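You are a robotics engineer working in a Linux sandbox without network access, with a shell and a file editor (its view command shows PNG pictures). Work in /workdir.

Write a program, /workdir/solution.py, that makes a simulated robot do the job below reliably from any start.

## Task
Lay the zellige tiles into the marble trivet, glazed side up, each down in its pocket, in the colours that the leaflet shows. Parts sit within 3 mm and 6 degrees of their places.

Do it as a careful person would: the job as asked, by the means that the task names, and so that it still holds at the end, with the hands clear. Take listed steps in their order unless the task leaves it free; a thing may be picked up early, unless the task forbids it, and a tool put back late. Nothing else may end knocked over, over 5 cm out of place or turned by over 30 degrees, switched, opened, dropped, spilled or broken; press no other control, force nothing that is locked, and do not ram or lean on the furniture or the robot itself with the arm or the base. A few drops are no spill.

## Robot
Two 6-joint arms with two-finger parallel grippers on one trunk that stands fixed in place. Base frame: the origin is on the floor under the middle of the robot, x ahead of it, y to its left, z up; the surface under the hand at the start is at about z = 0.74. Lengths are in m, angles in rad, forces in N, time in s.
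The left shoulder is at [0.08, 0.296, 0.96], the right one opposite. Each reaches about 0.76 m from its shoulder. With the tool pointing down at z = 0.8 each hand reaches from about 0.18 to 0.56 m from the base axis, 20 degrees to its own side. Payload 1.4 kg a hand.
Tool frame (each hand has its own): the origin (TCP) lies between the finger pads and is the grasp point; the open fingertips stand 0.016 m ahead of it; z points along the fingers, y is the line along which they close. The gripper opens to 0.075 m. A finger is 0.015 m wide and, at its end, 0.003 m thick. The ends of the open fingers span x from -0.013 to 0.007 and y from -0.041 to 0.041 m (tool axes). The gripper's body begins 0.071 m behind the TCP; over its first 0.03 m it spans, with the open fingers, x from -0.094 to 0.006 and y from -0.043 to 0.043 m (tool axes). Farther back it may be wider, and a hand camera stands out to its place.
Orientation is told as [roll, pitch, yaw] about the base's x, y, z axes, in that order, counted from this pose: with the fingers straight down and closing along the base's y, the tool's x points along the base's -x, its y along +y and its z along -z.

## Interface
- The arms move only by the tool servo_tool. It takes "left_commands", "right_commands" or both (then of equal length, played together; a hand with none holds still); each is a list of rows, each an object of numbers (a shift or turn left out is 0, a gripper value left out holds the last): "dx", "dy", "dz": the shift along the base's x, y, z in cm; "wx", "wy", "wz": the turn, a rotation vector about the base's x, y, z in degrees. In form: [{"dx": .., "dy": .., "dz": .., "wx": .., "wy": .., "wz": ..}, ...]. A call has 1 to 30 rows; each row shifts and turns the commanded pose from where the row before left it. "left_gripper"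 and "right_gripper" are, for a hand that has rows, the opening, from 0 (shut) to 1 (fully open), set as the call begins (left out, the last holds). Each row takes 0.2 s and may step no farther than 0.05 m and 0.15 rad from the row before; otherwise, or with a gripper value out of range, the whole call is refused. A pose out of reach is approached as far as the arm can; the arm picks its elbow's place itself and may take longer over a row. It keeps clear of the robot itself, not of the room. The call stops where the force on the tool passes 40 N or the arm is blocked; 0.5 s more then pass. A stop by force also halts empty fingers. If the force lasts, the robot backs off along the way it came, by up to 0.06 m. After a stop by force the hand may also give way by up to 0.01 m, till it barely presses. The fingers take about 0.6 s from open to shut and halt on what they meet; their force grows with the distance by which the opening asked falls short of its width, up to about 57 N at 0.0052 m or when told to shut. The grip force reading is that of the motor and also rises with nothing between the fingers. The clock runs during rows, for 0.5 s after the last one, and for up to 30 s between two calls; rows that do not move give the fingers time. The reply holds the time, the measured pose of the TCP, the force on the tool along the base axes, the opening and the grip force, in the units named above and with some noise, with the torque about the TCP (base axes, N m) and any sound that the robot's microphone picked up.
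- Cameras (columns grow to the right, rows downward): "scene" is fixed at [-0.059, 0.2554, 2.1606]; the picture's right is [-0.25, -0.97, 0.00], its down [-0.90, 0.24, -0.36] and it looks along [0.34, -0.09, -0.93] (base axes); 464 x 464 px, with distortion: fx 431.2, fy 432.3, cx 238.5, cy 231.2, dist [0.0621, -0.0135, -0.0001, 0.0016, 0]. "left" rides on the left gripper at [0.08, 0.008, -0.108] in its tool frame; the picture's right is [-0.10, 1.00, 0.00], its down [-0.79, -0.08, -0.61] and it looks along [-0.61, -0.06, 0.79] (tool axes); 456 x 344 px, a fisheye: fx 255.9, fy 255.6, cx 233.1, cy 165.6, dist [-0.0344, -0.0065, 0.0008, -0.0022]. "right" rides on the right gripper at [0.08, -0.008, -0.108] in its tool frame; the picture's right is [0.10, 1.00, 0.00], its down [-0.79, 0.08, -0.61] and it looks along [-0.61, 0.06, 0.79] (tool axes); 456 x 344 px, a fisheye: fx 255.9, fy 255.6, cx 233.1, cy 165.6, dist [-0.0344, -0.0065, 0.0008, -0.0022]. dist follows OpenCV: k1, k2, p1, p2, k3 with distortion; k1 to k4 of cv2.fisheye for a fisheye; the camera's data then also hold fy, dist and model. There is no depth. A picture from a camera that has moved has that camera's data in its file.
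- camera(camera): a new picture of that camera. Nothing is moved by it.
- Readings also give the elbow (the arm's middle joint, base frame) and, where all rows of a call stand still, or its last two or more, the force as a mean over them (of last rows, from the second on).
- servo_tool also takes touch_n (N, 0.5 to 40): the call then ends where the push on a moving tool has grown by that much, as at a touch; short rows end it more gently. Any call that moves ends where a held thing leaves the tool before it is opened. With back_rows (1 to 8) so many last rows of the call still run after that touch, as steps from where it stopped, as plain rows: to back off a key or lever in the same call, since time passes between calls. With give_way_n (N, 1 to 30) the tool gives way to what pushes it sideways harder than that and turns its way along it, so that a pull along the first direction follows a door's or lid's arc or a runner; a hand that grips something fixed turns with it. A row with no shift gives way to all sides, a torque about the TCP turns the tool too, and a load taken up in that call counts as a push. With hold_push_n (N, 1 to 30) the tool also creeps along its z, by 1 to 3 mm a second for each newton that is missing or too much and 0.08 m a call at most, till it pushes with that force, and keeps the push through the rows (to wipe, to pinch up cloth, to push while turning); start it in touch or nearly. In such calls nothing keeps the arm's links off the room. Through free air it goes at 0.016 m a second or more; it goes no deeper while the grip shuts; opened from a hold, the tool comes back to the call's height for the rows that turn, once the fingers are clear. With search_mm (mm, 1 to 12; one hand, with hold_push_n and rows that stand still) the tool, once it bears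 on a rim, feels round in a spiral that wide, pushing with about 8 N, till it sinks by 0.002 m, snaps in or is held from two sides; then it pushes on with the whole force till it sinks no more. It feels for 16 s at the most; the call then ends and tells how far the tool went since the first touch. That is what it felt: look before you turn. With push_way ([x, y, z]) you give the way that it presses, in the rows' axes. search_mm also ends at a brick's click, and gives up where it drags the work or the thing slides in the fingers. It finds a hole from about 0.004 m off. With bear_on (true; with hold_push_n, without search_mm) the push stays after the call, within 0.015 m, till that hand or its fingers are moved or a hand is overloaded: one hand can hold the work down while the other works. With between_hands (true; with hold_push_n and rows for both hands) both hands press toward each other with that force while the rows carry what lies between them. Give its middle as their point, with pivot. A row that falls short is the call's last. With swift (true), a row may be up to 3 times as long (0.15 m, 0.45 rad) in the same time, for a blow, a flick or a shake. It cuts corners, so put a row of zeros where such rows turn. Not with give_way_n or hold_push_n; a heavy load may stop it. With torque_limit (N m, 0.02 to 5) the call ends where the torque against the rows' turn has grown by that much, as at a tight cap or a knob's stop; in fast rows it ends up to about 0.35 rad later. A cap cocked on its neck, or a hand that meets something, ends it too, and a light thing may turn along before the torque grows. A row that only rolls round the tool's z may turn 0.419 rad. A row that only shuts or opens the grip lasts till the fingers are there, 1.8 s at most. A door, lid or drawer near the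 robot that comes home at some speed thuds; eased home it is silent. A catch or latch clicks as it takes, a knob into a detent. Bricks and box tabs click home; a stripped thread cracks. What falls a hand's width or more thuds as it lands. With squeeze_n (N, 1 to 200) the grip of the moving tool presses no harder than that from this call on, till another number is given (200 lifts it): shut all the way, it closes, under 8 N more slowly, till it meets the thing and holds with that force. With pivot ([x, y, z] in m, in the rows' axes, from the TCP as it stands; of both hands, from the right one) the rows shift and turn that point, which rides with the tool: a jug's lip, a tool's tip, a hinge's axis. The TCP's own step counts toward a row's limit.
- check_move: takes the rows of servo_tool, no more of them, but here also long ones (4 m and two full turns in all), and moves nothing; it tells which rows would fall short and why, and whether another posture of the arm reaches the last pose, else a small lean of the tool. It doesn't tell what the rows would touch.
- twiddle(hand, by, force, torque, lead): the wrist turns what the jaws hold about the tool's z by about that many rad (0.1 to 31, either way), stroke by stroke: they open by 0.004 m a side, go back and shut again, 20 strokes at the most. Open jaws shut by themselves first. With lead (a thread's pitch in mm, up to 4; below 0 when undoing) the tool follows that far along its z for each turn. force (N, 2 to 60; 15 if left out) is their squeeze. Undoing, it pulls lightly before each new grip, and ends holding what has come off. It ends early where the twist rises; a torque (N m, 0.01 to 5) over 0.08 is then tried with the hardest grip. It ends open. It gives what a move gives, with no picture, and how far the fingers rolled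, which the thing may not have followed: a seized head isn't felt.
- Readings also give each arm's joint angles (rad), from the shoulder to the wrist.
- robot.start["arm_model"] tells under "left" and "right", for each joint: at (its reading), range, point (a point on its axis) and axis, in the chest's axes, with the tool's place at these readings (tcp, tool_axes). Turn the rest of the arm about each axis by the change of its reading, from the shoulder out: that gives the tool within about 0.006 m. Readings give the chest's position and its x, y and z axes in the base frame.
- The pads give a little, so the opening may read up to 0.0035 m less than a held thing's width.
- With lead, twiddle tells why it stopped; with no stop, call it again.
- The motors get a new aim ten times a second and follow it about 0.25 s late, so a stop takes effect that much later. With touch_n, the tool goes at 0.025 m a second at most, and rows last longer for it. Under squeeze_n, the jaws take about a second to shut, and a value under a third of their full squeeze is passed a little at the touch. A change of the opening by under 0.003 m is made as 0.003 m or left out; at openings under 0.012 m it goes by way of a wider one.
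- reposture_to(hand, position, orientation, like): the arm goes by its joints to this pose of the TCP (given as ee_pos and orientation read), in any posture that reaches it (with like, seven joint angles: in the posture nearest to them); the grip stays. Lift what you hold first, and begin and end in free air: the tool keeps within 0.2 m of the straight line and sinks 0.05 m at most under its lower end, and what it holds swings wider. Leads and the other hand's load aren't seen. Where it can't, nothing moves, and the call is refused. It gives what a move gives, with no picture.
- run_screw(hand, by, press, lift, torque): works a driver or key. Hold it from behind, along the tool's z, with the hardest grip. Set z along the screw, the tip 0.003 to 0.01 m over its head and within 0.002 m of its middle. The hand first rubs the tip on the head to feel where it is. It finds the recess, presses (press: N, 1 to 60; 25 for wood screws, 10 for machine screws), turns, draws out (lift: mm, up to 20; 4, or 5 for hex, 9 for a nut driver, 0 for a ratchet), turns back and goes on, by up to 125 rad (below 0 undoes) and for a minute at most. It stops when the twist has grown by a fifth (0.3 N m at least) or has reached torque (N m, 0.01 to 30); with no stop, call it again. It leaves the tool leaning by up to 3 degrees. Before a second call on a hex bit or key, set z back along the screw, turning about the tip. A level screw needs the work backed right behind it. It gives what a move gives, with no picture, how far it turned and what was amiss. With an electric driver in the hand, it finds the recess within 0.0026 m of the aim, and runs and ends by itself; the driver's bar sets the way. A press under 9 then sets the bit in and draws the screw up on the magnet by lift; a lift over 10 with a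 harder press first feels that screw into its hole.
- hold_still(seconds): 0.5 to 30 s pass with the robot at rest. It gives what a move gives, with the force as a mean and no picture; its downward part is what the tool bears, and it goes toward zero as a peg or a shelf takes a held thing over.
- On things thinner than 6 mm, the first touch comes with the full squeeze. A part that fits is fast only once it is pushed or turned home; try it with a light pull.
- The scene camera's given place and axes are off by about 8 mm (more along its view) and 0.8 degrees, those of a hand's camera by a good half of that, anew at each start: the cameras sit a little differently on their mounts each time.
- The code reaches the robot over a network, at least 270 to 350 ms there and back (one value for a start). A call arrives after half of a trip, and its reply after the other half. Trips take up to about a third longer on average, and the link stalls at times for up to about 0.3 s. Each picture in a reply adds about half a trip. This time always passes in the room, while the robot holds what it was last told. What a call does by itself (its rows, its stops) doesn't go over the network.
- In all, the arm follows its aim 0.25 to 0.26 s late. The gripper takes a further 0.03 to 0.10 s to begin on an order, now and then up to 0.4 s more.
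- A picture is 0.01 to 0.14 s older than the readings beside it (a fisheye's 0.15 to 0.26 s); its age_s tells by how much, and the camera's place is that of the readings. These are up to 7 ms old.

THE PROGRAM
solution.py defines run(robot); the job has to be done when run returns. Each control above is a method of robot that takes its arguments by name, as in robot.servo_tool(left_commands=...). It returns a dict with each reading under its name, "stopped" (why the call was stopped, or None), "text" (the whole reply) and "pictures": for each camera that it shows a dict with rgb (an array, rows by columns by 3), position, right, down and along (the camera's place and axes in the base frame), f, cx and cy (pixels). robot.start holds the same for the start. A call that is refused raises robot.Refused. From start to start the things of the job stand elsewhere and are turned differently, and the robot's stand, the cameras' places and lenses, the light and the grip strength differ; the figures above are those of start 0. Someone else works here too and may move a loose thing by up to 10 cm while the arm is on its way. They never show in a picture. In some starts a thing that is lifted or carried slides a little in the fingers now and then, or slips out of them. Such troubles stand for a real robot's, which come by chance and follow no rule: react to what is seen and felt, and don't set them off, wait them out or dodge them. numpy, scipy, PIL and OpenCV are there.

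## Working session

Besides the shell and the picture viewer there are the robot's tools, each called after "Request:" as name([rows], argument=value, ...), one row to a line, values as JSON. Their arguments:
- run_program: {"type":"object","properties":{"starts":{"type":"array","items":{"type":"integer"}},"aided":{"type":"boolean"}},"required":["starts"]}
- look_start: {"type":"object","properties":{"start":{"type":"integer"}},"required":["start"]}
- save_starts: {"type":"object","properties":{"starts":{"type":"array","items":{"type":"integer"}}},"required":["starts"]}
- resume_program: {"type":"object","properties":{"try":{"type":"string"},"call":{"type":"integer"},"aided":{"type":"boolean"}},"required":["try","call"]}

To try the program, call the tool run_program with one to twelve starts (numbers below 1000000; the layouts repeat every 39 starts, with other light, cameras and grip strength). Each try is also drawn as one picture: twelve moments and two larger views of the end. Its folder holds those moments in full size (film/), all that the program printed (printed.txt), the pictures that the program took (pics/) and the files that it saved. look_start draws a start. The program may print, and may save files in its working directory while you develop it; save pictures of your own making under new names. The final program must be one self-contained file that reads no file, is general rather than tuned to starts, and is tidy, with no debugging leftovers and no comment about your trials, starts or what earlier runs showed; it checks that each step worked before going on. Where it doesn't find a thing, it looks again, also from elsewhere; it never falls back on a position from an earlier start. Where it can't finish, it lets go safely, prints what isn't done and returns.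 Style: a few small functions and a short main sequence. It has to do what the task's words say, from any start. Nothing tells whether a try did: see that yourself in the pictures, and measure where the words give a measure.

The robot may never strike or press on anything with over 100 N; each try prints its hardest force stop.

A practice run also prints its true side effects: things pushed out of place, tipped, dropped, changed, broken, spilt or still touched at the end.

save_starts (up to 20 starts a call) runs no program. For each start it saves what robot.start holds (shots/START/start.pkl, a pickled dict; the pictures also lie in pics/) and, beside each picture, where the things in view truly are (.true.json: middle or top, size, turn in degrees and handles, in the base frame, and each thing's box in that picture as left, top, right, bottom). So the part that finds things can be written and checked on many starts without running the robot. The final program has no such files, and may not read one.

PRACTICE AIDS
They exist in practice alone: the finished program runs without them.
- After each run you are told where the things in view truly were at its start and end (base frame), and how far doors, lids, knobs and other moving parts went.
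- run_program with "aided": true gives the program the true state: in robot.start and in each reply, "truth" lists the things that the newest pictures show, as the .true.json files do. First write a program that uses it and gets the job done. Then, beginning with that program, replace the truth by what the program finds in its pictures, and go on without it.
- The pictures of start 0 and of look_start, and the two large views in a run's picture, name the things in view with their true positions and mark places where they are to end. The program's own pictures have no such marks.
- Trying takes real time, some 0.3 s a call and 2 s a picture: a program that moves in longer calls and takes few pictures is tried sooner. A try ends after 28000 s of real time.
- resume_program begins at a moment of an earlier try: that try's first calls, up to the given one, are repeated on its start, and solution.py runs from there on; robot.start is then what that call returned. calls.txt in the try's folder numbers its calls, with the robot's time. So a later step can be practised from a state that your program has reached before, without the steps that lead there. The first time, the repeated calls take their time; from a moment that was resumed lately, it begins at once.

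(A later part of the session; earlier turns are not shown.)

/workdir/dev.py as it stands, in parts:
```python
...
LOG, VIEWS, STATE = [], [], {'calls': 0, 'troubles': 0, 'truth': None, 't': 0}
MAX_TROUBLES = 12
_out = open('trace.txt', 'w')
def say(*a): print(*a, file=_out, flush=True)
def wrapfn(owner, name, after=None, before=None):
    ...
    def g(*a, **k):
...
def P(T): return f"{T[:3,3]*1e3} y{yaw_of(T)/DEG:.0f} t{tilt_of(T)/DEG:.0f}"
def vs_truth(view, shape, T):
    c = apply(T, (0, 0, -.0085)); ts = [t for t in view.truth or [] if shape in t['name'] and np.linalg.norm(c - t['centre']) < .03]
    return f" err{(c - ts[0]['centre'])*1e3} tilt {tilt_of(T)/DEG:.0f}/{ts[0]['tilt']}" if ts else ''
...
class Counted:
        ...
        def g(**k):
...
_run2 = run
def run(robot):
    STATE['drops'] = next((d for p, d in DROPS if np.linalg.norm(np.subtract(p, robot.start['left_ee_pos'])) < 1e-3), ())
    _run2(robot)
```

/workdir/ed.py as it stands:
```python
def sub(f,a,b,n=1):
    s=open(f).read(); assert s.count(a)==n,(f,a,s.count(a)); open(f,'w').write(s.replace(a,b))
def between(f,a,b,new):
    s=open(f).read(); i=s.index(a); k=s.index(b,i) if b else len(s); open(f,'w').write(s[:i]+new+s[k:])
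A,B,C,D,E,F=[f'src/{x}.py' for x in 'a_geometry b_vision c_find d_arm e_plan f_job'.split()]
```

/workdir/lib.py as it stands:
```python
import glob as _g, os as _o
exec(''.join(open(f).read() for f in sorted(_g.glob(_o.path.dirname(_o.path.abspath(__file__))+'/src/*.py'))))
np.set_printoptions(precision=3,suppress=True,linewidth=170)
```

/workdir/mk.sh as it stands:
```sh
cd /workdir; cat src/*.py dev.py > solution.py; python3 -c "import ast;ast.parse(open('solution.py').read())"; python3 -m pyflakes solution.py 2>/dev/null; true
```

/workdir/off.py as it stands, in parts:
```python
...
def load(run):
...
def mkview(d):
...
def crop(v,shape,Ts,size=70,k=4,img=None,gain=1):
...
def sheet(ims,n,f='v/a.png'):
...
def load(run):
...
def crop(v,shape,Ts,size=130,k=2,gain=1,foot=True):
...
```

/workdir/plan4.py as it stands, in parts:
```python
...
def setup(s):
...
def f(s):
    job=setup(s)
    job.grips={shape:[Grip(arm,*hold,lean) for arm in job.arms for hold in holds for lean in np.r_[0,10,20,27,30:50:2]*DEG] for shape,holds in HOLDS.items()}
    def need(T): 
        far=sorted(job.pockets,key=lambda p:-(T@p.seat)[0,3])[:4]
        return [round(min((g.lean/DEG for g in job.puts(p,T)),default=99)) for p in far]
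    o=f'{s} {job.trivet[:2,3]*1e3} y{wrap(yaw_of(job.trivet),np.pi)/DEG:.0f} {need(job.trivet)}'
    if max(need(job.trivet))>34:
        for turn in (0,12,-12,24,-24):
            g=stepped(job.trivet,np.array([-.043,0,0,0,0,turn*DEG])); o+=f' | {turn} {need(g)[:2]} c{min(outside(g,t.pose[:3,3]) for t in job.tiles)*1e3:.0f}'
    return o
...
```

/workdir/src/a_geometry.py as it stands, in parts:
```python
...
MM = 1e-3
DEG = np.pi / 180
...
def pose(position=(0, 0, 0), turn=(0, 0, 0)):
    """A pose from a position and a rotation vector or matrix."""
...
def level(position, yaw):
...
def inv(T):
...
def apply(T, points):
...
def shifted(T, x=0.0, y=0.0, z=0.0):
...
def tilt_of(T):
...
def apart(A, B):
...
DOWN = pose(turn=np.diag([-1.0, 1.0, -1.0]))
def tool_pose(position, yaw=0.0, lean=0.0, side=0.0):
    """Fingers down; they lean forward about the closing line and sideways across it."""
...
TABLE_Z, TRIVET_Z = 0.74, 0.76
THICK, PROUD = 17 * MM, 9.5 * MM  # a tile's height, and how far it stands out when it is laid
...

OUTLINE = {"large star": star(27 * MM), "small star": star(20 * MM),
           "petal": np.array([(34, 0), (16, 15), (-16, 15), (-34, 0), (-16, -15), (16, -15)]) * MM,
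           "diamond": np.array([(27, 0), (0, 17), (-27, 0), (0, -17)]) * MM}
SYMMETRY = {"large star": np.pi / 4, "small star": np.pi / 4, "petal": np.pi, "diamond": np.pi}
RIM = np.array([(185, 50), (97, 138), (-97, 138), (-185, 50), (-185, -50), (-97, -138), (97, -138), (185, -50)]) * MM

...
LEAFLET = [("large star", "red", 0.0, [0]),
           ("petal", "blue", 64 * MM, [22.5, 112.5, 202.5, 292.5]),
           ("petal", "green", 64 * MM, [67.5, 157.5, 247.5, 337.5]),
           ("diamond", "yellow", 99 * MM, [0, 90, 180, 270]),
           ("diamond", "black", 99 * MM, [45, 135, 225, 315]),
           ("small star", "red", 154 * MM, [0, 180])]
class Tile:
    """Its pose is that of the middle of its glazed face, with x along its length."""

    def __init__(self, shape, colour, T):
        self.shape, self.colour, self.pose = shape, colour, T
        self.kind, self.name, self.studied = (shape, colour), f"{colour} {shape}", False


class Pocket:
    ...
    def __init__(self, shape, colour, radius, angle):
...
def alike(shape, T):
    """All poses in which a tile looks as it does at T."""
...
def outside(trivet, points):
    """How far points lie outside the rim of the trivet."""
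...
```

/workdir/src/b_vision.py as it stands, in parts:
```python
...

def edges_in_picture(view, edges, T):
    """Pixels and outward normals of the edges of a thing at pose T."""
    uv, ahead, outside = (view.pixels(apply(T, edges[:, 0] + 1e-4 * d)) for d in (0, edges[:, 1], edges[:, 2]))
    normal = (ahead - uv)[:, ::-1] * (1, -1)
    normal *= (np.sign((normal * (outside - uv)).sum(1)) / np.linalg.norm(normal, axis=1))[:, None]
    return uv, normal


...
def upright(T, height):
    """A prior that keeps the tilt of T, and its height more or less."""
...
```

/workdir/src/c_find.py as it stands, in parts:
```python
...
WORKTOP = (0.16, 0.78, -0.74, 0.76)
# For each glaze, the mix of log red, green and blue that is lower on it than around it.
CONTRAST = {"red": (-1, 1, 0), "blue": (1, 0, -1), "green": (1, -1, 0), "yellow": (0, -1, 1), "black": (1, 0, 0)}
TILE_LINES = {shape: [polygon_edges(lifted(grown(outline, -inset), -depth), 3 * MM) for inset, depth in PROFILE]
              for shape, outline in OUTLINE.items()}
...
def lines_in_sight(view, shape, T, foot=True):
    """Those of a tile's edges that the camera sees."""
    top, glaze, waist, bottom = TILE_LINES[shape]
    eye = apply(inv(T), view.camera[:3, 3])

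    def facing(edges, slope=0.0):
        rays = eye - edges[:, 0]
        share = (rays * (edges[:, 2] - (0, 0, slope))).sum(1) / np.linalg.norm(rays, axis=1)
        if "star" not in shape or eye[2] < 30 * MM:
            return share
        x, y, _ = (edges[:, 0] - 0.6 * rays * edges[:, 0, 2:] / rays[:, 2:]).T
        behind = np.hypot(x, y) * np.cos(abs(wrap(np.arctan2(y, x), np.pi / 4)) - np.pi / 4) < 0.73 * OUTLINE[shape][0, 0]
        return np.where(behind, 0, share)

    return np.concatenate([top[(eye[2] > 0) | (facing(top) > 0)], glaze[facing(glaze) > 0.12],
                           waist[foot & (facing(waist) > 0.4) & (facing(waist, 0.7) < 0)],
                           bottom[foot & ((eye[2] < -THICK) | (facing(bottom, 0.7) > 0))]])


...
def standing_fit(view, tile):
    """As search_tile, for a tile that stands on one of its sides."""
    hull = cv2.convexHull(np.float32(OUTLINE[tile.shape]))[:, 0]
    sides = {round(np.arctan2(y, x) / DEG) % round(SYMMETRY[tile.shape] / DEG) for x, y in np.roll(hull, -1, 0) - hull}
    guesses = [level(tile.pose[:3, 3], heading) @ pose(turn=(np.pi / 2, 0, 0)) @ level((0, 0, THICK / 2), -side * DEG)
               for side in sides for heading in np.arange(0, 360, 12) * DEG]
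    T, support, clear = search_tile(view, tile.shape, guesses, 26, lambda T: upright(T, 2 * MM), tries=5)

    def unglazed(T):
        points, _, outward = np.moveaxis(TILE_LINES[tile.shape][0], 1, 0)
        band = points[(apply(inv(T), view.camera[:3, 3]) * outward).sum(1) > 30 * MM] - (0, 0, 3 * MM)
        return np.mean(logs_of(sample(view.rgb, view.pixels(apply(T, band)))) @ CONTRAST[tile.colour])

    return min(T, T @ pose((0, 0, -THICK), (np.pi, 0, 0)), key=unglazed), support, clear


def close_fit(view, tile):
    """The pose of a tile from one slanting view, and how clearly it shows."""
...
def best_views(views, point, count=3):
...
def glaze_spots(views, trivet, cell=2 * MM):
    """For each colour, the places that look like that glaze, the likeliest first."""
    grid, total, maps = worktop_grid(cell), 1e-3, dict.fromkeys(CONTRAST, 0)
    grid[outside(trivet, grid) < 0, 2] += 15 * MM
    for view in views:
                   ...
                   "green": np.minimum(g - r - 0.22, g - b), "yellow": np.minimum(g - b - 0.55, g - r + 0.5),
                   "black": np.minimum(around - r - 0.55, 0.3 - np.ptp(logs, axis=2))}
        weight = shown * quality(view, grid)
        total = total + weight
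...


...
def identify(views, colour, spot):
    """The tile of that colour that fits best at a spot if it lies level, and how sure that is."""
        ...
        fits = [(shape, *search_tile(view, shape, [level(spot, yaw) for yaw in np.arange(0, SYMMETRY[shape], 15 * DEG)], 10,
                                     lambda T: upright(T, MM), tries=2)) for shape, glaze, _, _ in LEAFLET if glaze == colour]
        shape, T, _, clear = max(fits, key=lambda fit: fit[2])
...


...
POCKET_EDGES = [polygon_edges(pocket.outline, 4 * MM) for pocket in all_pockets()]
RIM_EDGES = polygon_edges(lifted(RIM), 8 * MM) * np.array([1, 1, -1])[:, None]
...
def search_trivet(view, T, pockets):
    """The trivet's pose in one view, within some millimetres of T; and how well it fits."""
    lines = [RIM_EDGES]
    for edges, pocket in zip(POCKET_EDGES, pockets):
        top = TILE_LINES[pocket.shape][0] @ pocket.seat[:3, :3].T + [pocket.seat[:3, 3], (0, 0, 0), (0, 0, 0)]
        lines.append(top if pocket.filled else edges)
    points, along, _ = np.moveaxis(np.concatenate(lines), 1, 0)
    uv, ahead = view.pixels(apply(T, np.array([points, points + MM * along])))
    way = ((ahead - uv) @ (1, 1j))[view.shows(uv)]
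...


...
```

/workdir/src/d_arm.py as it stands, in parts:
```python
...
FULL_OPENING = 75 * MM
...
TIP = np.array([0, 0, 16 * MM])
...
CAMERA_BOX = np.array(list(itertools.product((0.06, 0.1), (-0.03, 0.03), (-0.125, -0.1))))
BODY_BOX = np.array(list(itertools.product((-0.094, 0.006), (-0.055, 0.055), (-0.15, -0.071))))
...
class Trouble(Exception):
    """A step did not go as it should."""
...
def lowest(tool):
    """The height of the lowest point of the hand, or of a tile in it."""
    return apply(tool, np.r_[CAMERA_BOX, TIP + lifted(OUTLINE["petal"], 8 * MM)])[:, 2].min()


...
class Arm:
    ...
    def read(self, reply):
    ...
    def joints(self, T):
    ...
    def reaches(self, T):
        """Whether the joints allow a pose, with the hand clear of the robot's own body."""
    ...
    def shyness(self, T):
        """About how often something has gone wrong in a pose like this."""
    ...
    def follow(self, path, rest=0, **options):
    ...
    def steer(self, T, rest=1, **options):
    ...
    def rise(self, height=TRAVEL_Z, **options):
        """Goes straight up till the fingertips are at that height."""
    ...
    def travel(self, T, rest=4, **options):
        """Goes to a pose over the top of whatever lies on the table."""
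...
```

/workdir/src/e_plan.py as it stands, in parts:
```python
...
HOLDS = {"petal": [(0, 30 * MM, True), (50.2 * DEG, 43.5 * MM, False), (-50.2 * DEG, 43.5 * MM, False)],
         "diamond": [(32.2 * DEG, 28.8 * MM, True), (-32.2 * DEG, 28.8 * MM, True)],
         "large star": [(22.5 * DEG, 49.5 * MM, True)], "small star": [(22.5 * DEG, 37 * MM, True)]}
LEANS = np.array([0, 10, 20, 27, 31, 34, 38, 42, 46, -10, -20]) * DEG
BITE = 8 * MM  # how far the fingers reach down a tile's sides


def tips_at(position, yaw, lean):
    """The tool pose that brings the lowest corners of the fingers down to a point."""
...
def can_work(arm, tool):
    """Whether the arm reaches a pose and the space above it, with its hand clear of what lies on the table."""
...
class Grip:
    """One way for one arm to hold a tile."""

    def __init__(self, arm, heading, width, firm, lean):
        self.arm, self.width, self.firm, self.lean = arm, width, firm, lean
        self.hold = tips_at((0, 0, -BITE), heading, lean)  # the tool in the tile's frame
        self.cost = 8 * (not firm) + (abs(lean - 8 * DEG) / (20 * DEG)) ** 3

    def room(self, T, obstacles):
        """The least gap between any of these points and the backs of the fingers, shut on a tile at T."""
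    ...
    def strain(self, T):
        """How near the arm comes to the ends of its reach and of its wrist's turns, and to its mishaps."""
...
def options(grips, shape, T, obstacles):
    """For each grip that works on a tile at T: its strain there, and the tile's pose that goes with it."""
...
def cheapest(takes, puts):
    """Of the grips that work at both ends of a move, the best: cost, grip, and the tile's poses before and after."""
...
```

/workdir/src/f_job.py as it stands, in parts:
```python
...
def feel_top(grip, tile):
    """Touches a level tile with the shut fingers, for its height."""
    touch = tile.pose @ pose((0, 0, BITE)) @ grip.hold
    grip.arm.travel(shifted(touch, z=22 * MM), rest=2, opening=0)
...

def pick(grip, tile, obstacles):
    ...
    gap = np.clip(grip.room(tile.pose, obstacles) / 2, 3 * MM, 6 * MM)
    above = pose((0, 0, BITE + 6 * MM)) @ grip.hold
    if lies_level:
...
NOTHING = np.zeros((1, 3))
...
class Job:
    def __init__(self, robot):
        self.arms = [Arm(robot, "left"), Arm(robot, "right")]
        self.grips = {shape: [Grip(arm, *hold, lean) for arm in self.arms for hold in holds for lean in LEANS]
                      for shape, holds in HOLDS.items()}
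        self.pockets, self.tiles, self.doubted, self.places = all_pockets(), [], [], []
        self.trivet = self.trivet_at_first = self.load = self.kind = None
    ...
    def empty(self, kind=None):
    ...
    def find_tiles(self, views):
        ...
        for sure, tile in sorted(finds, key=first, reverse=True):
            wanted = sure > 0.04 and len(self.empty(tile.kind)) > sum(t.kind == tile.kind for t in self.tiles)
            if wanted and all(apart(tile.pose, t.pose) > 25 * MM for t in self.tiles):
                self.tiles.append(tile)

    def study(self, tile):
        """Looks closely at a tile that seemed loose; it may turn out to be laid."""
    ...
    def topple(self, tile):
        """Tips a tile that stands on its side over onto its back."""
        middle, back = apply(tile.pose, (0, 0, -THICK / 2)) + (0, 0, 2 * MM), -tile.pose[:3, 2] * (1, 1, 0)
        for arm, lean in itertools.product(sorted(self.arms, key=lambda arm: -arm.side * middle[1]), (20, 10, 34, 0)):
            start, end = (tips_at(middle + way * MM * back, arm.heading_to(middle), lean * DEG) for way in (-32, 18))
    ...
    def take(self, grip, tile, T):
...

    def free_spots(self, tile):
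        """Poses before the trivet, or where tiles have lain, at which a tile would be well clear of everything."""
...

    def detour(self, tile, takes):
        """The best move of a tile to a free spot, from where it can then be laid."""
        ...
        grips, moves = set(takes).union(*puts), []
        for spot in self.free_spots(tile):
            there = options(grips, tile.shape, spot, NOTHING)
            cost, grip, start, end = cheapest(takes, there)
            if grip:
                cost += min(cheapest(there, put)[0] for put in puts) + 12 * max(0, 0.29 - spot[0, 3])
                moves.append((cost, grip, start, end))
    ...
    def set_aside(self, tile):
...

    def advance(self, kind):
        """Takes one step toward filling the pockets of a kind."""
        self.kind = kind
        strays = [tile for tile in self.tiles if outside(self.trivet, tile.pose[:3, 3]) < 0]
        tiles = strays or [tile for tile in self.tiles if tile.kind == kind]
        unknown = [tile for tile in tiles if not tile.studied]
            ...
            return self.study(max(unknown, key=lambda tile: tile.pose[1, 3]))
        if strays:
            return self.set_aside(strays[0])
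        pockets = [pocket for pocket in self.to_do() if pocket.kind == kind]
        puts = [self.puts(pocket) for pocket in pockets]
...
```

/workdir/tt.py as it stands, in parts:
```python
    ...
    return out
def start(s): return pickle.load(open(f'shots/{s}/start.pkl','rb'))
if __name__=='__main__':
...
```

View /workdir/v/a.png

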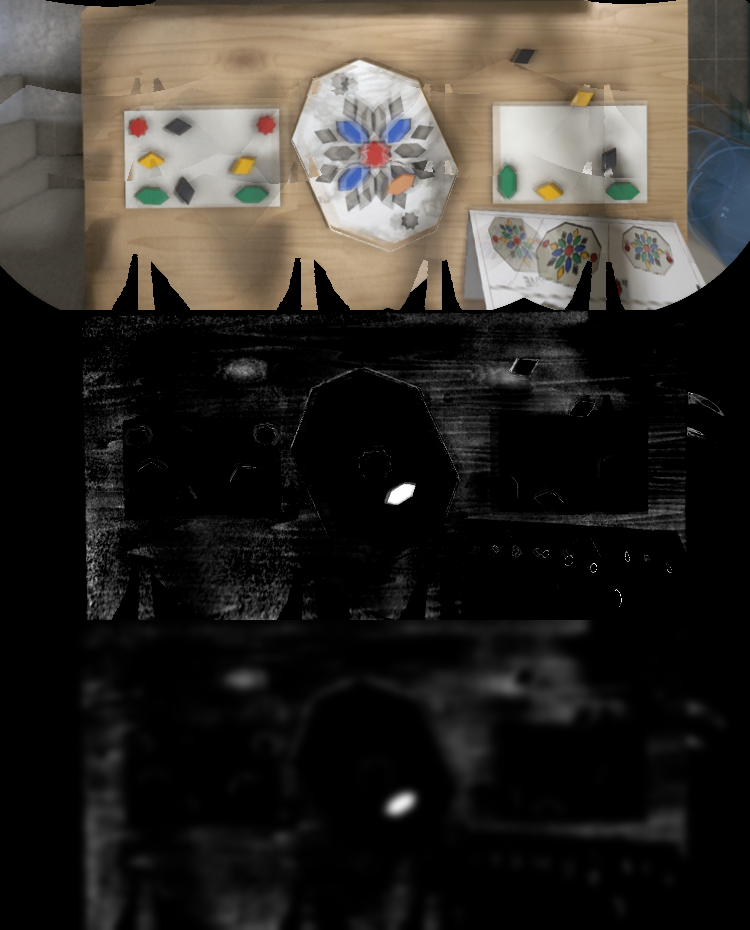

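```bash
cd /workdir; cat > e.py <<'E'
from ed import *
sub(A,'''RIM = np.array''','''# A tile that lies upside down counts as a shape of its own, whose face is the bare foot.
SHAPES, OVER = list(OUTLINE), pose((0, 0, -THICK), (np.pi, 0, 0))
for table in OUTLINE, SYMMETRY:
    table.update({"overturned " + shape: table[shape] for shape in SHAPES})
RIM = np.array''')
sub(A,'Its pose is that of the middle of its glazed face, with x along its length.','Its pose is that of the middle of its face, with x along its length.')
sub(C,'''# For each glaze, the mix of log red, green and blue that is lower on it than around it.
CONTRAST = {"red": (-1, 1, 0), "blue": (1, 0, -1), "green": (1, -1, 0), "yellow": (0, -1, 1), "black": (1, 0, 0)}
''','''# For each glaze and the bare clay, the mix of log red, green and blue that is lower on it than around it.
CONTRAST = {"red": (-1, 1, 0), "blue": (1, 0, -1), "green": (1, -1, 0), "yellow": (0, -1, 1), "black": (1, 0, 0),
            "bare": (-1, 1, 0)}
KINDS = [(shape, colour) for shape, colour, _, _ in LEAFLET] + [("overturned " + shape, "bare") for shape in SHAPES]
''')
sub(C,'''    top, glaze, waist, bottom = TILE_LINES[shape]
    eye =''','''    if shape not in SHAPES:
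        return lines_in_sight(view, shape.removeprefix("overturned "), T @ OVER) * (1, -1, -1) + np.diag(OVER[:3, 3])[::-1]
    top, glaze, waist, bottom = TILE_LINES[shape]
    eye =''')
sub(C,'''    return np.concatenate([top[(eye[2] > 0) | (facing(top) > 0)], glaze[facing(glaze) > 0.12],
                           waist[foot & (facing(waist) > 0.4) & (facing(waist, 0.7) < 0)],
                           bottom[foot & ((eye[2] < -THICK) | (facing(bottom, 0.7) > 0))]])
''','''    side, slope, below = facing(waist), facing(waist, 0.7), eye[2] < -THICK
    return np.concatenate([top[(eye[2] > 0) | (facing(top) > 0)], glaze[facing(glaze) > 0.12],
                           waist[foot & ((side > 0.4) & (slope < 0) | below & (side < 0) & (slope > 0))],
                           bottom[foot & (below | (facing(bottom, 0.7) > 0))]])
''')
sub(C,'return min(T, T @ pose((0, 0, -THICK), (np.pi, 0, 0)), key=unglazed)','return min(T, T @ OVER, key=unglazed)')
sub(C,'''"black": np.minimum(around - r - 0.55, 0.3 - np.ptp(logs, axis=2))}''','''"black": np.minimum(around - r - 0.55, 0.3 - np.ptp(logs, axis=2)),
                   "bare": 2 * np.minimum(0.1 - abs(r - g - 0.32), 0.14 - abs(g - b - 0.26))}''')
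sub(C,'for shape, glaze, _, _ in LEAFLET if glaze == colour]','for shape, glaze in KINDS if glaze == colour]')
sub(D,'return apply(tool, np.r_[CAMERA_BOX, TIP','return apply(tool, np.r_[CAMERA_BOX, BODY_BOX, TIP')
sub(E,'''BITE = 8 * MM  # how far the fingers reach down a tile's sides
''','')
sub(E,'''    def __init__(self, arm, heading, width, firm, lean):
        self.arm, self.width, self.firm, self.lean = arm, width, firm, lean
        self.hold = tips_at((0, 0, -BITE), heading, lean)  # the tool in the tile's frame
''','''    def __init__(self, arm, shape, heading, width, firm, lean):
        self.arm, self.width, self.firm, self.lean = arm, width, firm, lean
        self.bite = (8 if shape in SHAPES else 13) * MM  # how far the fingers reach down the tile's sides
        self.hold = tips_at((0, 0, -self.bite), heading, lean)  # the tool in the tile's frame
''')
sub(F,'pose((0, 0, BITE))','pose((0, 0, grip.bite))')
sub(F,'pose((0, 0, BITE + 6 * MM))','pose((0, 0, grip.bite + 6 * MM))')
sub(F,'''        self.grips = {shape: [Grip(arm, *hold, lean) for arm in self.arms for hold in holds for lean in LEANS]
                      for shape, holds in HOLDS.items()}
''','''        self.grips = {shape: [Grip(arm, shape, *hold, lean) for arm in self.arms for lean in LEANS
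                              for hold in HOLDS[shape.removeprefix("overturned ")]] for shape in OUTLINE}
''')
sub(F,'''            wanted = sure > 0.04 and len(self.empty(tile.kind)) > sum(t.kind == tile.kind for t in self.tiles)
            if wanted and all(apart(tile.pose, t.pose) > 25 * MM for t in self.tiles):
                self.tiles.append(tile)
''','''            if sure > 0.04 and self.lacks(tile) and all(apart(tile.pose, t.pose) > 25 * MM for t in self.tiles):
                self.tiles.append(tile)

    def lacks(self, tile):
        """Whether fewer loose tiles like this one are known than there are empty pockets for them."""
        def count(things):
            return sum(thing.shape in tile.shape and tile.colour in ("bare", thing.colour) for thing in things)

        return count(self.tiles) < count(self.empty())
''')
sub(F,'''        middle, back = apply(tile.pose, (0, 0, -THICK / 2)) + (0, 0, 2 * MM), -tile.pose[:3, 2] * (1, 1, 0)
''','''        glazed = tile.pose if tile.shape in SHAPES else tile.pose @ OVER
        middle, back = apply(glazed, (0, 0, -THICK / 2)) + (0, 0, 2 * MM), -glazed[:3, 2] * (1, 1, 0)
''')
between(F,'    def free_spots(self, tile):','    def detour','''    def is_free(self, point, obstacles):
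        return np.hypot(*(obstacles - point)[:, :2].T).min() > 55 * MM and outside(self.trivet, point) > 0

    def free_spots(self, obstacles):
        """Places before the trivet, or where tiles have lain, that are well clear of everything."""
        before = itertools.product((0.31, 0.27, 0.23), self.trivet[1, 3] + np.arange(-0.32, 0.33, 0.08), [TABLE_Z + THICK])
        return [spot for spot in [*before, *self.places] if self.is_free(spot, obstacles)]

''')
sub(F,'''        for spot in self.free_spots(tile):
            there = options(grips, tile.shape, spot, NOTHING)
''','''        for spot, yaw in itertools.product(self.free_spots(self.obstacles(tile)), np.arange(0, SYMMETRY[tile.shape], np.pi / 8)):
            there = options(grips, tile.shape, level(spot, yaw), NOTHING)
''')
sub(F,'cost += min(cheapest(there, put)[0] for put in puts) + 12 * max(0, 0.29 - spot[0, 3])','cost += min((cheapest(there, put)[0] for put in puts), default=0) + 12 * max(0, 0.29 - spot[0])')
sub(F,'''    def advance(self, kind):''','''    def tipping_poses(self, grip, obstacles):
        """Low poses over free spots in which the hand leans so far back that its tile is turned past upright."""
        tipped = tool_pose((0, 0, 0), 0, max(grip.lean - 110 * DEG, -72 * DEG))
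        for (x, y, _), heading in itertools.product(self.free_spots(obstacles), np.arange(0, 360, 30) * DEG):
            T = level((x, y, TRIVET_Z - lowest(tipped)), heading) @ tipped
            heel = apply(T, (-0.094, 0, -0.071))
            clear = max(x, heel[0]) < 0.5 and self.is_free(heel, obstacles)
            if clear and grip.arm.reaches(T) and grip.arm.reaches(shifted(T, z=40 * MM)):
                yield T

    def turn_over(self, tile):
        """Takes an overturned tile with the hand leaning forward, and lets it roll out with the hand leaning back."""
        takes, obstacles = self.takes(tile), self.obstacles(tile)
        for grip in sorted(takes, key=lambda grip: takes[grip][0] + 8 * (not grip.firm) + 6 * abs(grip.lean - 40 * DEG)):
            tool = min(self.tipping_poses(grip, obstacles), key=lambda T: grip.strain(T @ inv(grip.hold)), default=None)
            if tool is not None:
                self.take(grip, tile, takes[grip][1])
                grip.arm.travel(shifted(tool, z=40 * MM))
                grip.arm.steer(tool)
                grip.arm.follow([], rest=4, opening=FULL_OPENING)
                self.load = None
                return grip.arm.rise(0.88)

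    def advance(self, kind):''')
sub(F,'''if outside(self.trivet, tile.pose[:3, 3]) < 0]
        tiles =''','''if tile.colour == "bare" or outside(self.trivet, tile.pose[:3, 3]) < 0]
        tiles =''')
sub(F,'''        if strays:
            return self.set_aside(strays[0])
''','''        if strays and strays[0].colour == "bare":
            self.turn_over(strays[0])
            raise Trouble("a tile lay upside down")
        if strays:
            return self.set_aside(strays[0])
''')
E
python3 e.py; sh mk.sh; cat > o1.py <<'E'
from plan4 import *
import time
L,V=load('029_start32'); job=Job(R)
for sv in [l for l in L if l['kind']=='survey'][1:]:
    views=[mkview(V[k]) for k in sv['views'][:12]]; job.trivet=sv['trivet']
    for p,f in zip(job.pockets,sv['filled']): p.filled=f
    o=[]
    for spot in glaze_spots(views,job.trivet)['bare'][:24]:
        t,sure=identify(best_views(views,spot),'bare',spot)
        o.append(f'{t.shape[11:]} {sure:.2f} {P(t.pose)}' if sure>.02 else '-')
    print(sv['views'][0],*o)
    if sv['views'][0]==99:
        spot=glaze_spots(views,job.trivet)['bare'][0]; ims=[]
        for v in best_views(views,spot):
            t,sure=identify([v],'bare',spot); ims.append(crop(v,t.shape,[t.pose],size=90,k=4)); print('  ',t.shape,sure); T,c=close_fit(v,t); print('  ',P(T),c); ims.append(crop(v,t.shape,[T],size=90,k=4))
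        sheet(ims,4)
E
time python3 o1.py
```

```text
65 petal 0.22 [534.2  64.9 775.3] y122 t0 - - - -
81 petal 0.20 [527.6  60.7 774.9] y122 t0 - -
99 petal 0.22 [530.6  60.8 775.2] y122 t0 - -
   overturned petal 0.182068837617677
   [529.3  60.7 777.4] y121 t0 0.6905745546035292
   overturned petal 0.19656426223208304
   [526.   61.9 777.7] y122 t0 0.701202559766579
   overturned petal 0.22127500737809558
   [530.1  59.8 776.4] y122 t0 0.7949732126832286
111 petal 0.22 [535.1  64.3 775.4] y122 t0 - -
123 petal 0.20 [527.8  60.1 774.9] y123 t0 - -
136 petal 0.22 [530.3  61.8 775.3] y123 t0 -
148 petal 0.22 [534.3  64.5 775.4] y122 t0 - -
160 petal 0.17 [530.9  59.1 775. ] y122 t0 - -
172 petal 0.22 [529.9  62.1 775.2] y121 t0 - -
203 petal 0.22 [534.1  64.3 775.4] y121 t0 - petal 0.15 [413.2 -84.  774.9] y19 t0 - -
222 petal 0.18 [530.4  59.2 775.6] y121 t0 petal 0.12 [412.3 -86.6 775. ] y22 t0 - -
235 petal 0.22 [530.9  61.3 775.2] y121 t0 - -
269 petal 0.21 [526.8  63.4 775.1] y125 t0 diamond 0.03 [340.9 664.2 760. ] y103 t0 - -
327 petal 0.18 [502.1  82.4 775.2] y80 t0 - -
348 petal 0.20 [501.5  81.7 775.1] y79 t0 - -
real	0m21.375s
user	0m21.448s
sys	0m0.466s
```

View /workdir/v/a.png

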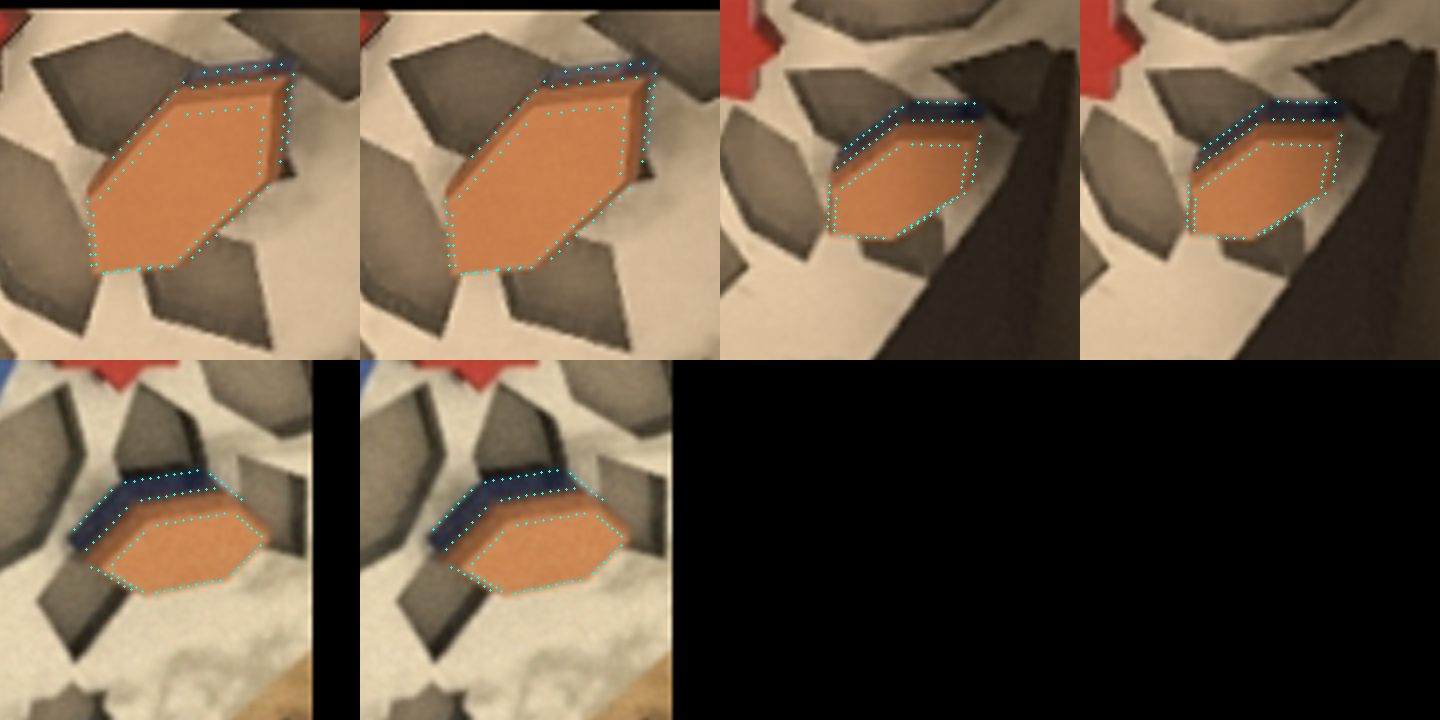

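```bash
cd /workdir; cat > e.py <<'E'
from ed import *
import pickle,re
sub(B,'''def edges_in_picture(''','''def moved_edges(edges, T):
    return edges @ T[:3, :3].T + [T[:3, 3], (0, 0, 0), (0, 0, 0)]


def edges_in_picture(''')
sub(C,'''lines_in_sight(view, shape.removeprefix("overturned "), T @ OVER) * (1, -1, -1) + np.diag(OVER[:3, 3])[::-1]''','''moved_edges(lines_in_sight(view, shape.removeprefix("overturned "), T @ OVER), OVER)''')
sub(C,'''    lines = [RIM_EDGES]
    for edges, pocket in zip(POCKET_EDGES, pockets):
        top = TILE_LINES[pocket.shape][0] @ pocket.seat[:3, :3].T + [pocket.seat[:3, 3], (0, 0, 0), (0, 0, 0)]
        lines.append(top if pocket.filled else edges)
    points, along, _ = np.moveaxis(np.concatenate(lines), 1, 0)
''','''    lines = [moved_edges(TILE_LINES[p.shape][0], p.seat) if p.filled else edges for edges, p in zip(POCKET_EDGES, pockets)]
    points, along, _ = np.moveaxis(np.concatenate([RIM_EDGES] + lines), 1, 0)
''')
k={s:list(pickle.load(open(f'shots/{s}/start.pkl','rb'))['left_ee_pos']) for s in (9,15,38)}
s=open('dev.py').read()
s=re.sub(r'DROPS = .*','DROPS = '+repr([(k[38],(1,6,12,17,22))]),s,count=1).replace('MAX_TROUBLES = 12','MAX_TROUBLES = 14')
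s=s.replace('    _run2(robot)',"    STATE['flips'] = next((d for p, d in FLIPS if np.linalg.norm(np.subtract(p, robot.start['left_ee_pos'])) < 1e-3), [])\n    _run2(robot)")
s+='FLIPS = '+repr([(k[9],[('large star','red'),('petal','blue'),('diamond','black')]),(k[15],[('small star','red'),('diamond','yellow'),('petal','green')])])+'''
_adv = Job.advance
def _advance(job, kind):
    if not STATE['flips']: return _adv(job, kind)
    kind = STATE['flips'].pop(); tile = min((t for t in job.tiles if t.kind == kind), key=lambda t: abs(t.pose[0, 3] - .45))
    job.study(tile); job.turn_over(tile)
    arm = min(job.arms, key=lambda a: a.tool[2, 3])
    job.tiles.append(Tile(tile.shape, 'bare', level((*arm.tool[:2, 3], .76), 0)))
    if not STATE['flips']: STATE['troubles'] -= 1; raise Trouble('flipped on purpose')
Job.advance = _advance
wrapfn(Job, 'turn_over', lambda r, c, job, tile: say('   turned over', tile.name, *[P(a.tool @ DOWN) for a in job.arms]))
'''
s=s.replace("if shape in t['name'] and","if t['name'][:-5] in shape and")
open('dev.py','w').write(s)
E
python3 e.py; sh mk.sh; sed -i 's/Grip(arm,\*hold,lean)/Grip(arm,shape,*hold,lean)/' plan4.py; cat > o2.py <<'E'
from plan4 import *
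import time,collections
rng=np.random.default_rng(0); res=[]
for n in range(40):
    job=setup(rng.choice([3,9,15,33,10])); shape='overturned '+SHAPES[n%4]
    while True:
        p=np.array([rng.uniform(.27,.6),rng.uniform(-.45,.55),.76])
        if all(apart(pose(p),t.pose)>.05 for t in job.tiles): break
    if outside(job.trivet,p)<0: p[2]=.777
    tile=Tile(shape,'bare',level(p,rng.uniform(0,6))); job.tiles.append(tile); got=[]
    job.take=lambda g,t,T: got.append(g)
    for a in job.arms:
        def stop(T,**k): raise StopIteration(T)
        a.travel=stop
    t=time.time()
    try: job.turn_over(tile); print('NONE',shape,p,len(job.takes(tile)))
    except StopIteration as e: g=got[0]; T=e.args[0]; res.append(f'{g.lean/DEG:.0f}{"" if g.firm else "x"}/{tilt_of(T@DOWN)/DEG:.0f}/{T[0,3]:.2f}')
print(res,time.time()-t, g.arm.joints(T))
E
python3 o2.py
```

```text
NONE overturned diamond [ 0.4 -0.2  0.8] 0
NONE overturned petal [ 0.4 -0.1  0.8] 0
NONE overturned large star [0.6 0.  0.8] 0
NONE overturned petal [ 0.4 -0.2  0.8] 0
NONE overturned small star [0.5 0.1 0.8] 0
['38/72/0.23', '38/72/0.27', '38/72/0.23', '38/72/0.23', '38/72/0.23', '38/72/0.27', '38/72/0.27', '38/72/0.23', '38/72/0.27', '38/72/0.27', '38/72/0.27', '38/72/0.27', '38/72/0.23', '38/72/0.27', '38/72/0.23', '38/72/0.23', '38/72/0.23', '38/72/0.23', '38/72/0.27', '38/72/0.23', '38/72/0.23', '38/72/0.23', '38/72/0.27', '38/72/0.23', '38/72/0.23', '10/72/0.23', '38/72/0.23', '38/72/0.27', '38/72/0.23', '0/72/0.23', '38/72/0.23', '38/72/0.23', '38/72/0.23', '38/72/0.23', '38/72/0.23'] 0.04435420036315918 (array([-0.9,  0.9,  2.1,  1.4,  0.7,  0.3]), np.float64(0.19996498747848646))
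```

```bash
cd /workdir; cat > e.py <<'E'
from ed import *
sub(F,'''        """Low poses over free spots in which the hand leans so far back that its tile is turned past upright."""''','''        """Low poses over free spots, each with its cost, in which the hand leans so far back that its tile is past upright."""''')
sub(F,'''                yield T

''','''                yield np.abs(grip.arm.joints(T)[0][3:]).max() + 12 * max(0, 0.29 - x) + grip.arm.shyness(T), T

''')
sub(F,'''            tool = min(self.tipping_poses(grip, obstacles), key=lambda T: grip.strain(T @ inv(grip.hold)), default=None)
            if tool is not None:
''','''            if poses := list(self.tipping_poses(grip, obstacles)):
                _, tool = min(poses, key=first)
''')
sub('o2.py',"print('NONE',shape,p,len(job.takes(tile)))","print('NONE',shape,p*1e3,outside(job.trivet,p)*1e3,[(round(g.lean/DEG),round(g.room(T,job.obstacles(tile))*1e3)) for g in job.grips[shape] for T in alike(shape,tile.pose) if g.firm and can_work(g.arm,T@g.hold)][:12])")
E
python3 e.py; sh mk.sh; python3 o2.py
```

```text
NONE overturned diamond [ 448.7 -150.3  760. ] 3.7267268918732173 [(31, -19), (34, -19), (38, -17), (38, -19), (0, -18), (0, -19), (0, -17), (10, -18), (10, -18), (10, -17), (20, -18), (20, -18)]
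NONE overturned petal [ 443.4 -139.8  760. ] 18.244234220867344 [(31, -4), (34, -4), (38, -4), (0, -3), (10, -3), (20, -4), (27, -4), (31, -4), (34, -4), (38, -4), (-10, -2)]
NONE overturned large star [585.   49.9 760. ] 9.740117670780363 [(27, -26), (27, -20), (31, -26), (31, -20), (34, -23), (34, -20), (38, -23), (38, -20), (38, -29)]
NONE overturned petal [ 428.4 -217.6  760. ] 6.75191237728217 [(0, -19), (0, -19), (10, -19), (10, -18), (20, -19), (20, -18), (27, -19), (27, -18), (31, -19), (31, -18), (34, -18), (38, -18)]
NONE overturned small star [452.4 143.9 760. ] 13.382417011457068 [(0, -23), (0, -23), (0, -13), (0, -13), (0, -11), (0, -17), (10, -22), (10, -19), (10, -12), (10, -15), (20, -18), (20, -16)]
['38/72/0.31', '38/72/0.27', '38/72/0.31', '38/72/0.31', '38/72/0.31', '38/72/0.31', '38/72/0.27', '38/72/0.31', '38/72/0.31', '38/72/0.31', '38/72/0.27', '38/72/0.31', '38/72/0.31', '38/72/0.27', '38/72/0.31', '38/72/0.31', '38/72/0.31', '38/72/0.31', '38/72/0.27', '38/72/0.31', '38/72/0.31', '38/72/0.31', '38/72/0.31', '38/72/0.31', '38/72/0.31', '10/72/0.31', '38/72/0.31', '38/72/0.31', '38/72/0.31', '0/72/0.31', '38/72/0.31', '38/72/0.31', '38/72/0.31', '38/72/0.31', '38/72/0.31'] 0.04456472396850586 (array([-0.8,  0.7,  2.3,  0.9,  1.1,  0.8]), np.float64(0.24259598487196005))
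```

Request:
run_program(starts=[9,15,21,38], aided=true)

```text
start 9: the program ran to its end; ended at 2402 s after 985 calls; force stops 0; side effects: none; picture: runs/030_start9/film.png
truly, at the start (base frame, m): marble trivet middle [0.493, 0.015, 0.75], turned 1.0 degrees; large star tile middle [0.465, 0.4, 0.756], turned -93.0 degrees; petal tile middle [0.397, 0.5, 0.756], turned -93.0 degrees; diamond tile middle [0.379, 0.419, 0.756], turned -165.0 degrees; petal tile middle [0.533, 0.5, 0.756], turned -90.0 degrees; diamond tile middle [0.533, -0.34, 0.756], turned -87.0 degrees; petal tile middle [0.399, 0.291, 0.756], turned 114.0 degrees; diamond tile middle [0.465, -0.24, 0.756], turned -87.0 degrees; petal tile middle [0.504, 0.294, 0.756], turned -152.0 degrees; diamond tile middle [0.465, 0.5, 0.756], turned -87.0 degrees; petal tile middle [0.438, -0.346, 0.756], turned 8.0 degrees; diamond tile middle [0.465, -0.44, 0.756], turned -90.0 degrees; petal tile middle [0.533, -0.24, 0.756], turned -90.0 degrees; diamond tile middle [0.268, 0.384, 0.748], turned 55.0 degrees; petal tile middle [0.294, -0.295, 0.748], turned 55.0 degrees; diamond tile middle [0.533, 0.4, 0.756], turned -87.0 degrees
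truly, at the end (base frame, m): marble trivet middle [0.455, 0.016, 0.75], turned 2.0 degrees; large star tile middle [0.455, 0.016, 0.761], turned 91.0 degrees; petal tile middle [0.513, 0.042, 0.761], turned -157.0 degrees; diamond tile middle [0.452, 0.114, 0.761], turned 92.0 degrees; petal tile middle [0.515, -0.006, 0.761], turned 160.0 degrees; diamond tile middle [0.527, -0.051, 0.761], turned -43.0 degrees; petal tile middle [0.429, 0.074, 0.761], turned 114.0 degrees; diamond tile middle [0.459, -0.083, 0.761], turned -89.0 degrees; petal tile middle [0.478, 0.075, 0.761], turned 68.0 degrees; diamond tile middle [0.387, -0.057, 0.761], turned 46.0 degrees; petal tile middle [0.481, -0.042, 0.761], turned 114.0 degrees; diamond tile middle [0.357, 0.013, 0.761], turned 2.0 degrees; petal tile middle [0.396, 0.039, 0.761], turned 159.0 degrees; diamond tile middle [0.523, 0.088, 0.761], turned -133.0 degrees; petal tile middle [0.397, -0.01, 0.761], turned 25.0 degrees; diamond tile middle [0.553, 0.019, 0.76], turned -178.0 degrees
Looking again: right hand out of reach, approached as far as the arm can: row 10 (row 10: the arm would meet the robot's body; short by 0.006 m and 0.052 rad)
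Looking again: flipped on purpose
Looking again: the green petal is not felt where it was
Looking again: the black diamond at 225 degrees does not go down into its pocket
Not laid: nothing

start 15: the program ran to its end; ended at 2748 s after 1218 calls; force stops 0; side effects: none; picture: runs/030_start15/film.png
truly, at the start (base frame, m): marble trivet middle [0.515, -0.087, 0.75], turned 169.0 degrees; large star tile middle [0.565, 0.3, 0.756], turned -93.0 degrees; petal tile middle [0.486, 0.348, 0.756], turned -52.0 degrees; diamond tile middle [0.346, 0.204, 0.748], turned -33.0 degrees; petal tile middle [0.633, 0.4, 0.756], turned -90.0 degrees; diamond tile middle [0.629, -0.464, 0.756], turned 8.0 degrees; petal tile middle [0.488, 0.249, 0.756], turned 95.0 degrees; diamond tile middle [0.565, -0.34, 0.756], turned -87.0 degrees; petal tile middle [0.485, 0.116, 0.748], turned 179.0 degrees; diamond tile middle [0.565, 0.4, 0.756], turned -87.0 degrees; petal tile middle [0.565, -0.44, 0.756], turned -93.0 degrees; diamond tile middle [0.565, -0.54, 0.756], turned -90.0 degrees; petal tile middle [0.633, -0.34, 0.756], turned -90.0 degrees; diamond tile middle [0.378, 0.32, 0.748], turned -160.0 degrees; petal tile middle [0.415, -0.378, 0.748], turned -123.0 degrees; diamond tile middle [0.633, 0.3, 0.756], turned -87.0 degrees
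truly, at the end (base frame, m): marble trivet middle [0.477, -0.086, 0.75], turned 168.0 degrees; large star tile middle [0.478, -0.086, 0.761], turned -102.0 degrees; petal tile middle [0.415, -0.098, 0.761], turned 11.0 degrees; diamond tile middle [0.38, -0.067, 0.761], turned -12.0 degrees; petal tile middle [0.53, -0.122, 0.761], turned 146.0 degrees; diamond tile middle [0.56, -0.032, 0.761], turned 33.0 degrees; petal tile middle [0.465, -0.023, 0.761], turned 101.0 degrees; diamond tile middle [0.457, -0.182, 0.761], turned -102.0 degrees; petal tile middle [0.425, -0.051, 0.761], turned 145.0 degrees; diamond tile middle [0.394, -0.141, 0.761], turned -147.0 degrees; petal tile middle [0.54, -0.074, 0.761], turned 11.0 degrees; diamond tile middle [0.574, -0.107, 0.761], turned -12.0 degrees; petal tile middle [0.442, -0.138, 0.761], turned 55.0 degrees; diamond tile middle [0.424, -0.004, 0.761], turned 122.0 degrees; petal tile middle [0.489, -0.149, 0.761], turned -80.0 degrees; diamond tile middle [0.498, 0.011, 0.761], turned -102.0 degrees
Looking again: left hand out of reach, approached as far as the arm can: row 6 (row 6: the arm would meet the robot's body; short by 0.007 m and 0.087 rad)
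Looking again: the yellow diamond is not where it seemed to be
Looking again: flipped on purpose
Looking again: the yellow diamond at 270 degrees does not go down into its pocket
Not laid: nothing

start 21: the program ran to its end; ended at 2114 s after 924 calls; force stops 0; side effects: none; picture: runs/030_start21/film.png
truly, at the start (base frame, m): marble trivet middle [0.601, 0.114, 0.75], turned -5.0 degrees; large star tile middle [0.291, 0.472, 0.748], turned -28.0 degrees; petal tile middle [0.579, 0.489, 0.756], turned -77.0 degrees; diamond tile middle [0.433, 0.503, 0.756], turned -93.0 degrees; petal tile middle [0.438, 0.605, 0.756], turned -33.0 degrees; diamond tile middle [0.577, -0.227, 0.756], turned 43.0 degrees; petal tile middle [0.402, 0.412, 0.754], turned 11.0 degrees; diamond tile middle [0.515, -0.14, 0.756], turned -87.0 degrees; petal tile middle [0.583, 0.4, 0.756], turned -93.0 degrees; diamond tile middle [0.543, 0.576, 0.756], turned -75.0 degrees; petal tile middle [0.515, -0.24, 0.756], turned -93.0 degrees; diamond tile middle [0.515, -0.34, 0.756], turned -90.0 degrees; petal tile middle [0.583, -0.14, 0.756], turned -90.0 degrees; diamond tile middle [0.519, 0.473, 0.756], turned -83.0 degrees; petal tile middle [0.357, -0.144, 0.748], turned -45.0 degrees; diamond tile middle [0.518, 0.338, 0.754], turned 140.0 degrees
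truly, at the end (base frame, m): marble trivet middle [0.557, 0.11, 0.75], turned 14.0 degrees; large star tile middle [0.558, 0.11, 0.761], turned -121.0 degrees; petal tile middle [0.609, 0.149, 0.76], turned -143.0 degrees; diamond tile middle [0.654, 0.135, 0.761], turned -166.0 degrees; petal tile middle [0.494, 0.119, 0.761], turned -8.0 degrees; diamond tile middle [0.506, 0.024, 0.761], turned 59.0 degrees; petal tile middle [0.518, 0.161, 0.761], turned -53.0 degrees; diamond tile middle [0.582, 0.015, 0.761], turned -76.0 degrees; petal tile middle [0.621, 0.101, 0.76], turned 172.0 degrees; diamond tile middle [0.607, 0.196, 0.761], turned -121.0 degrees; petal tile middle [0.505, 0.071, 0.761], turned -143.0 degrees; diamond tile middle [0.461, 0.085, 0.761], turned 15.0 degrees; petal tile middle [0.548, 0.046, 0.761], turned -98.0 degrees; diamond tile middle [0.472, 0.16, 0.761], turned -31.0 degrees; petal tile middle [0.596, 0.059, 0.761], turned -53.0 degrees; diamond tile middle [0.532, 0.206, 0.761], turned 103.0 degrees
Looking again: the blue petal is not seen where it was
Not laid: red small star at 180 degrees

start 38: the program ran to its end; ended at 2694 s after 1075 calls; force stops 0; side effects: none; picture: runs/030_start38/film.png
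truly, at the start (base frame, m): marble trivet middle [0.51, 0.13, 0.75], turned -78.0 degrees; large star tile middle [0.222, 0.452, 0.748], turned -102.0 degrees; petal tile middle [0.354, 0.575, 0.754], turned 167.0 degrees; diamond tile middle [0.439, 0.516, 0.756], turned 147.0 degrees; petal tile middle [0.533, 0.6, 0.756], turned -90.0 degrees; diamond tile middle [0.533, -0.24, 0.756], turned -87.0 degrees; petal tile middle [0.353, 0.405, 0.754], turned -46.0 degrees; diamond tile middle [0.465, -0.14, 0.756], turned -87.0 degrees; petal tile middle [0.516, 0.407, 0.756], turned 80.0 degrees; diamond tile middle [0.474, 0.608, 0.756], turned 91.0 degrees; petal tile middle [0.465, -0.24, 0.756], turned -93.0 degrees; diamond tile middle [0.465, -0.34, 0.756], turned -90.0 degrees; petal tile middle [0.533, -0.14, 0.756], turned -90.0 degrees; diamond tile middle [0.434, 0.394, 0.756], turned -22.0 degrees; petal tile middle [0.291, -0.168, 0.748], turned -70.0 degrees; diamond tile middle [0.533, 0.5, 0.756], turned -87.0 degrees
truly, at the end (base frame, m): marble trivet middle [0.51, 0.13, 0.75], turned -78.0 degrees; large star tile middle [0.51, 0.13, 0.761], turned 103.0 degrees; petal tile middle [0.546, 0.077, 0.761], turned 124.0 degrees; diamond tile middle [0.489, 0.226, 0.761], turned 102.0 degrees; petal tile middle [0.574, 0.118, 0.761], turned 170.0 degrees; diamond tile middle [0.594, 0.075, 0.761], turned -33.0 degrees; petal tile middle [0.474, 0.182, 0.761], turned 125.0 degrees; diamond tile middle [0.53, 0.033, 0.761], turned -77.0 degrees; petal tile middle [0.522, 0.194, 0.761], turned 80.0 degrees; diamond tile middle [0.564, 0.213, 0.761], turned 58.0 degrees; petal tile middle [0.457, 0.094, 0.76], turned -146.0 degrees; diamond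 tile middle [0.413, 0.109, 0.761], turned 12.0 degrees; petal tile middle [0.447, 0.141, 0.761], turned 170.0 degrees; diamond tile middle [0.427, 0.184, 0.761], turned -33.0 degrees; petal tile middle [0.564, 0.166, 0.76], turned 35.0 degrees; diamond tile middle [0.608, 0.15, 0.761], turned -168.0 degrees
Looking again: left hand out of reach, approached as far as the arm can: row 14 (row 14: the arm would meet the robot's body; short by 0.011 m and 0.0 rad)
Looking again: dropped on purpose
Looking again: the blue petal is not seen where it was
Looking again: dropped on purpose
Looking again: dropped on purpose
Looking again: dropped on purpose
Looking again: dropped on purpose
Not laid: nothing
```

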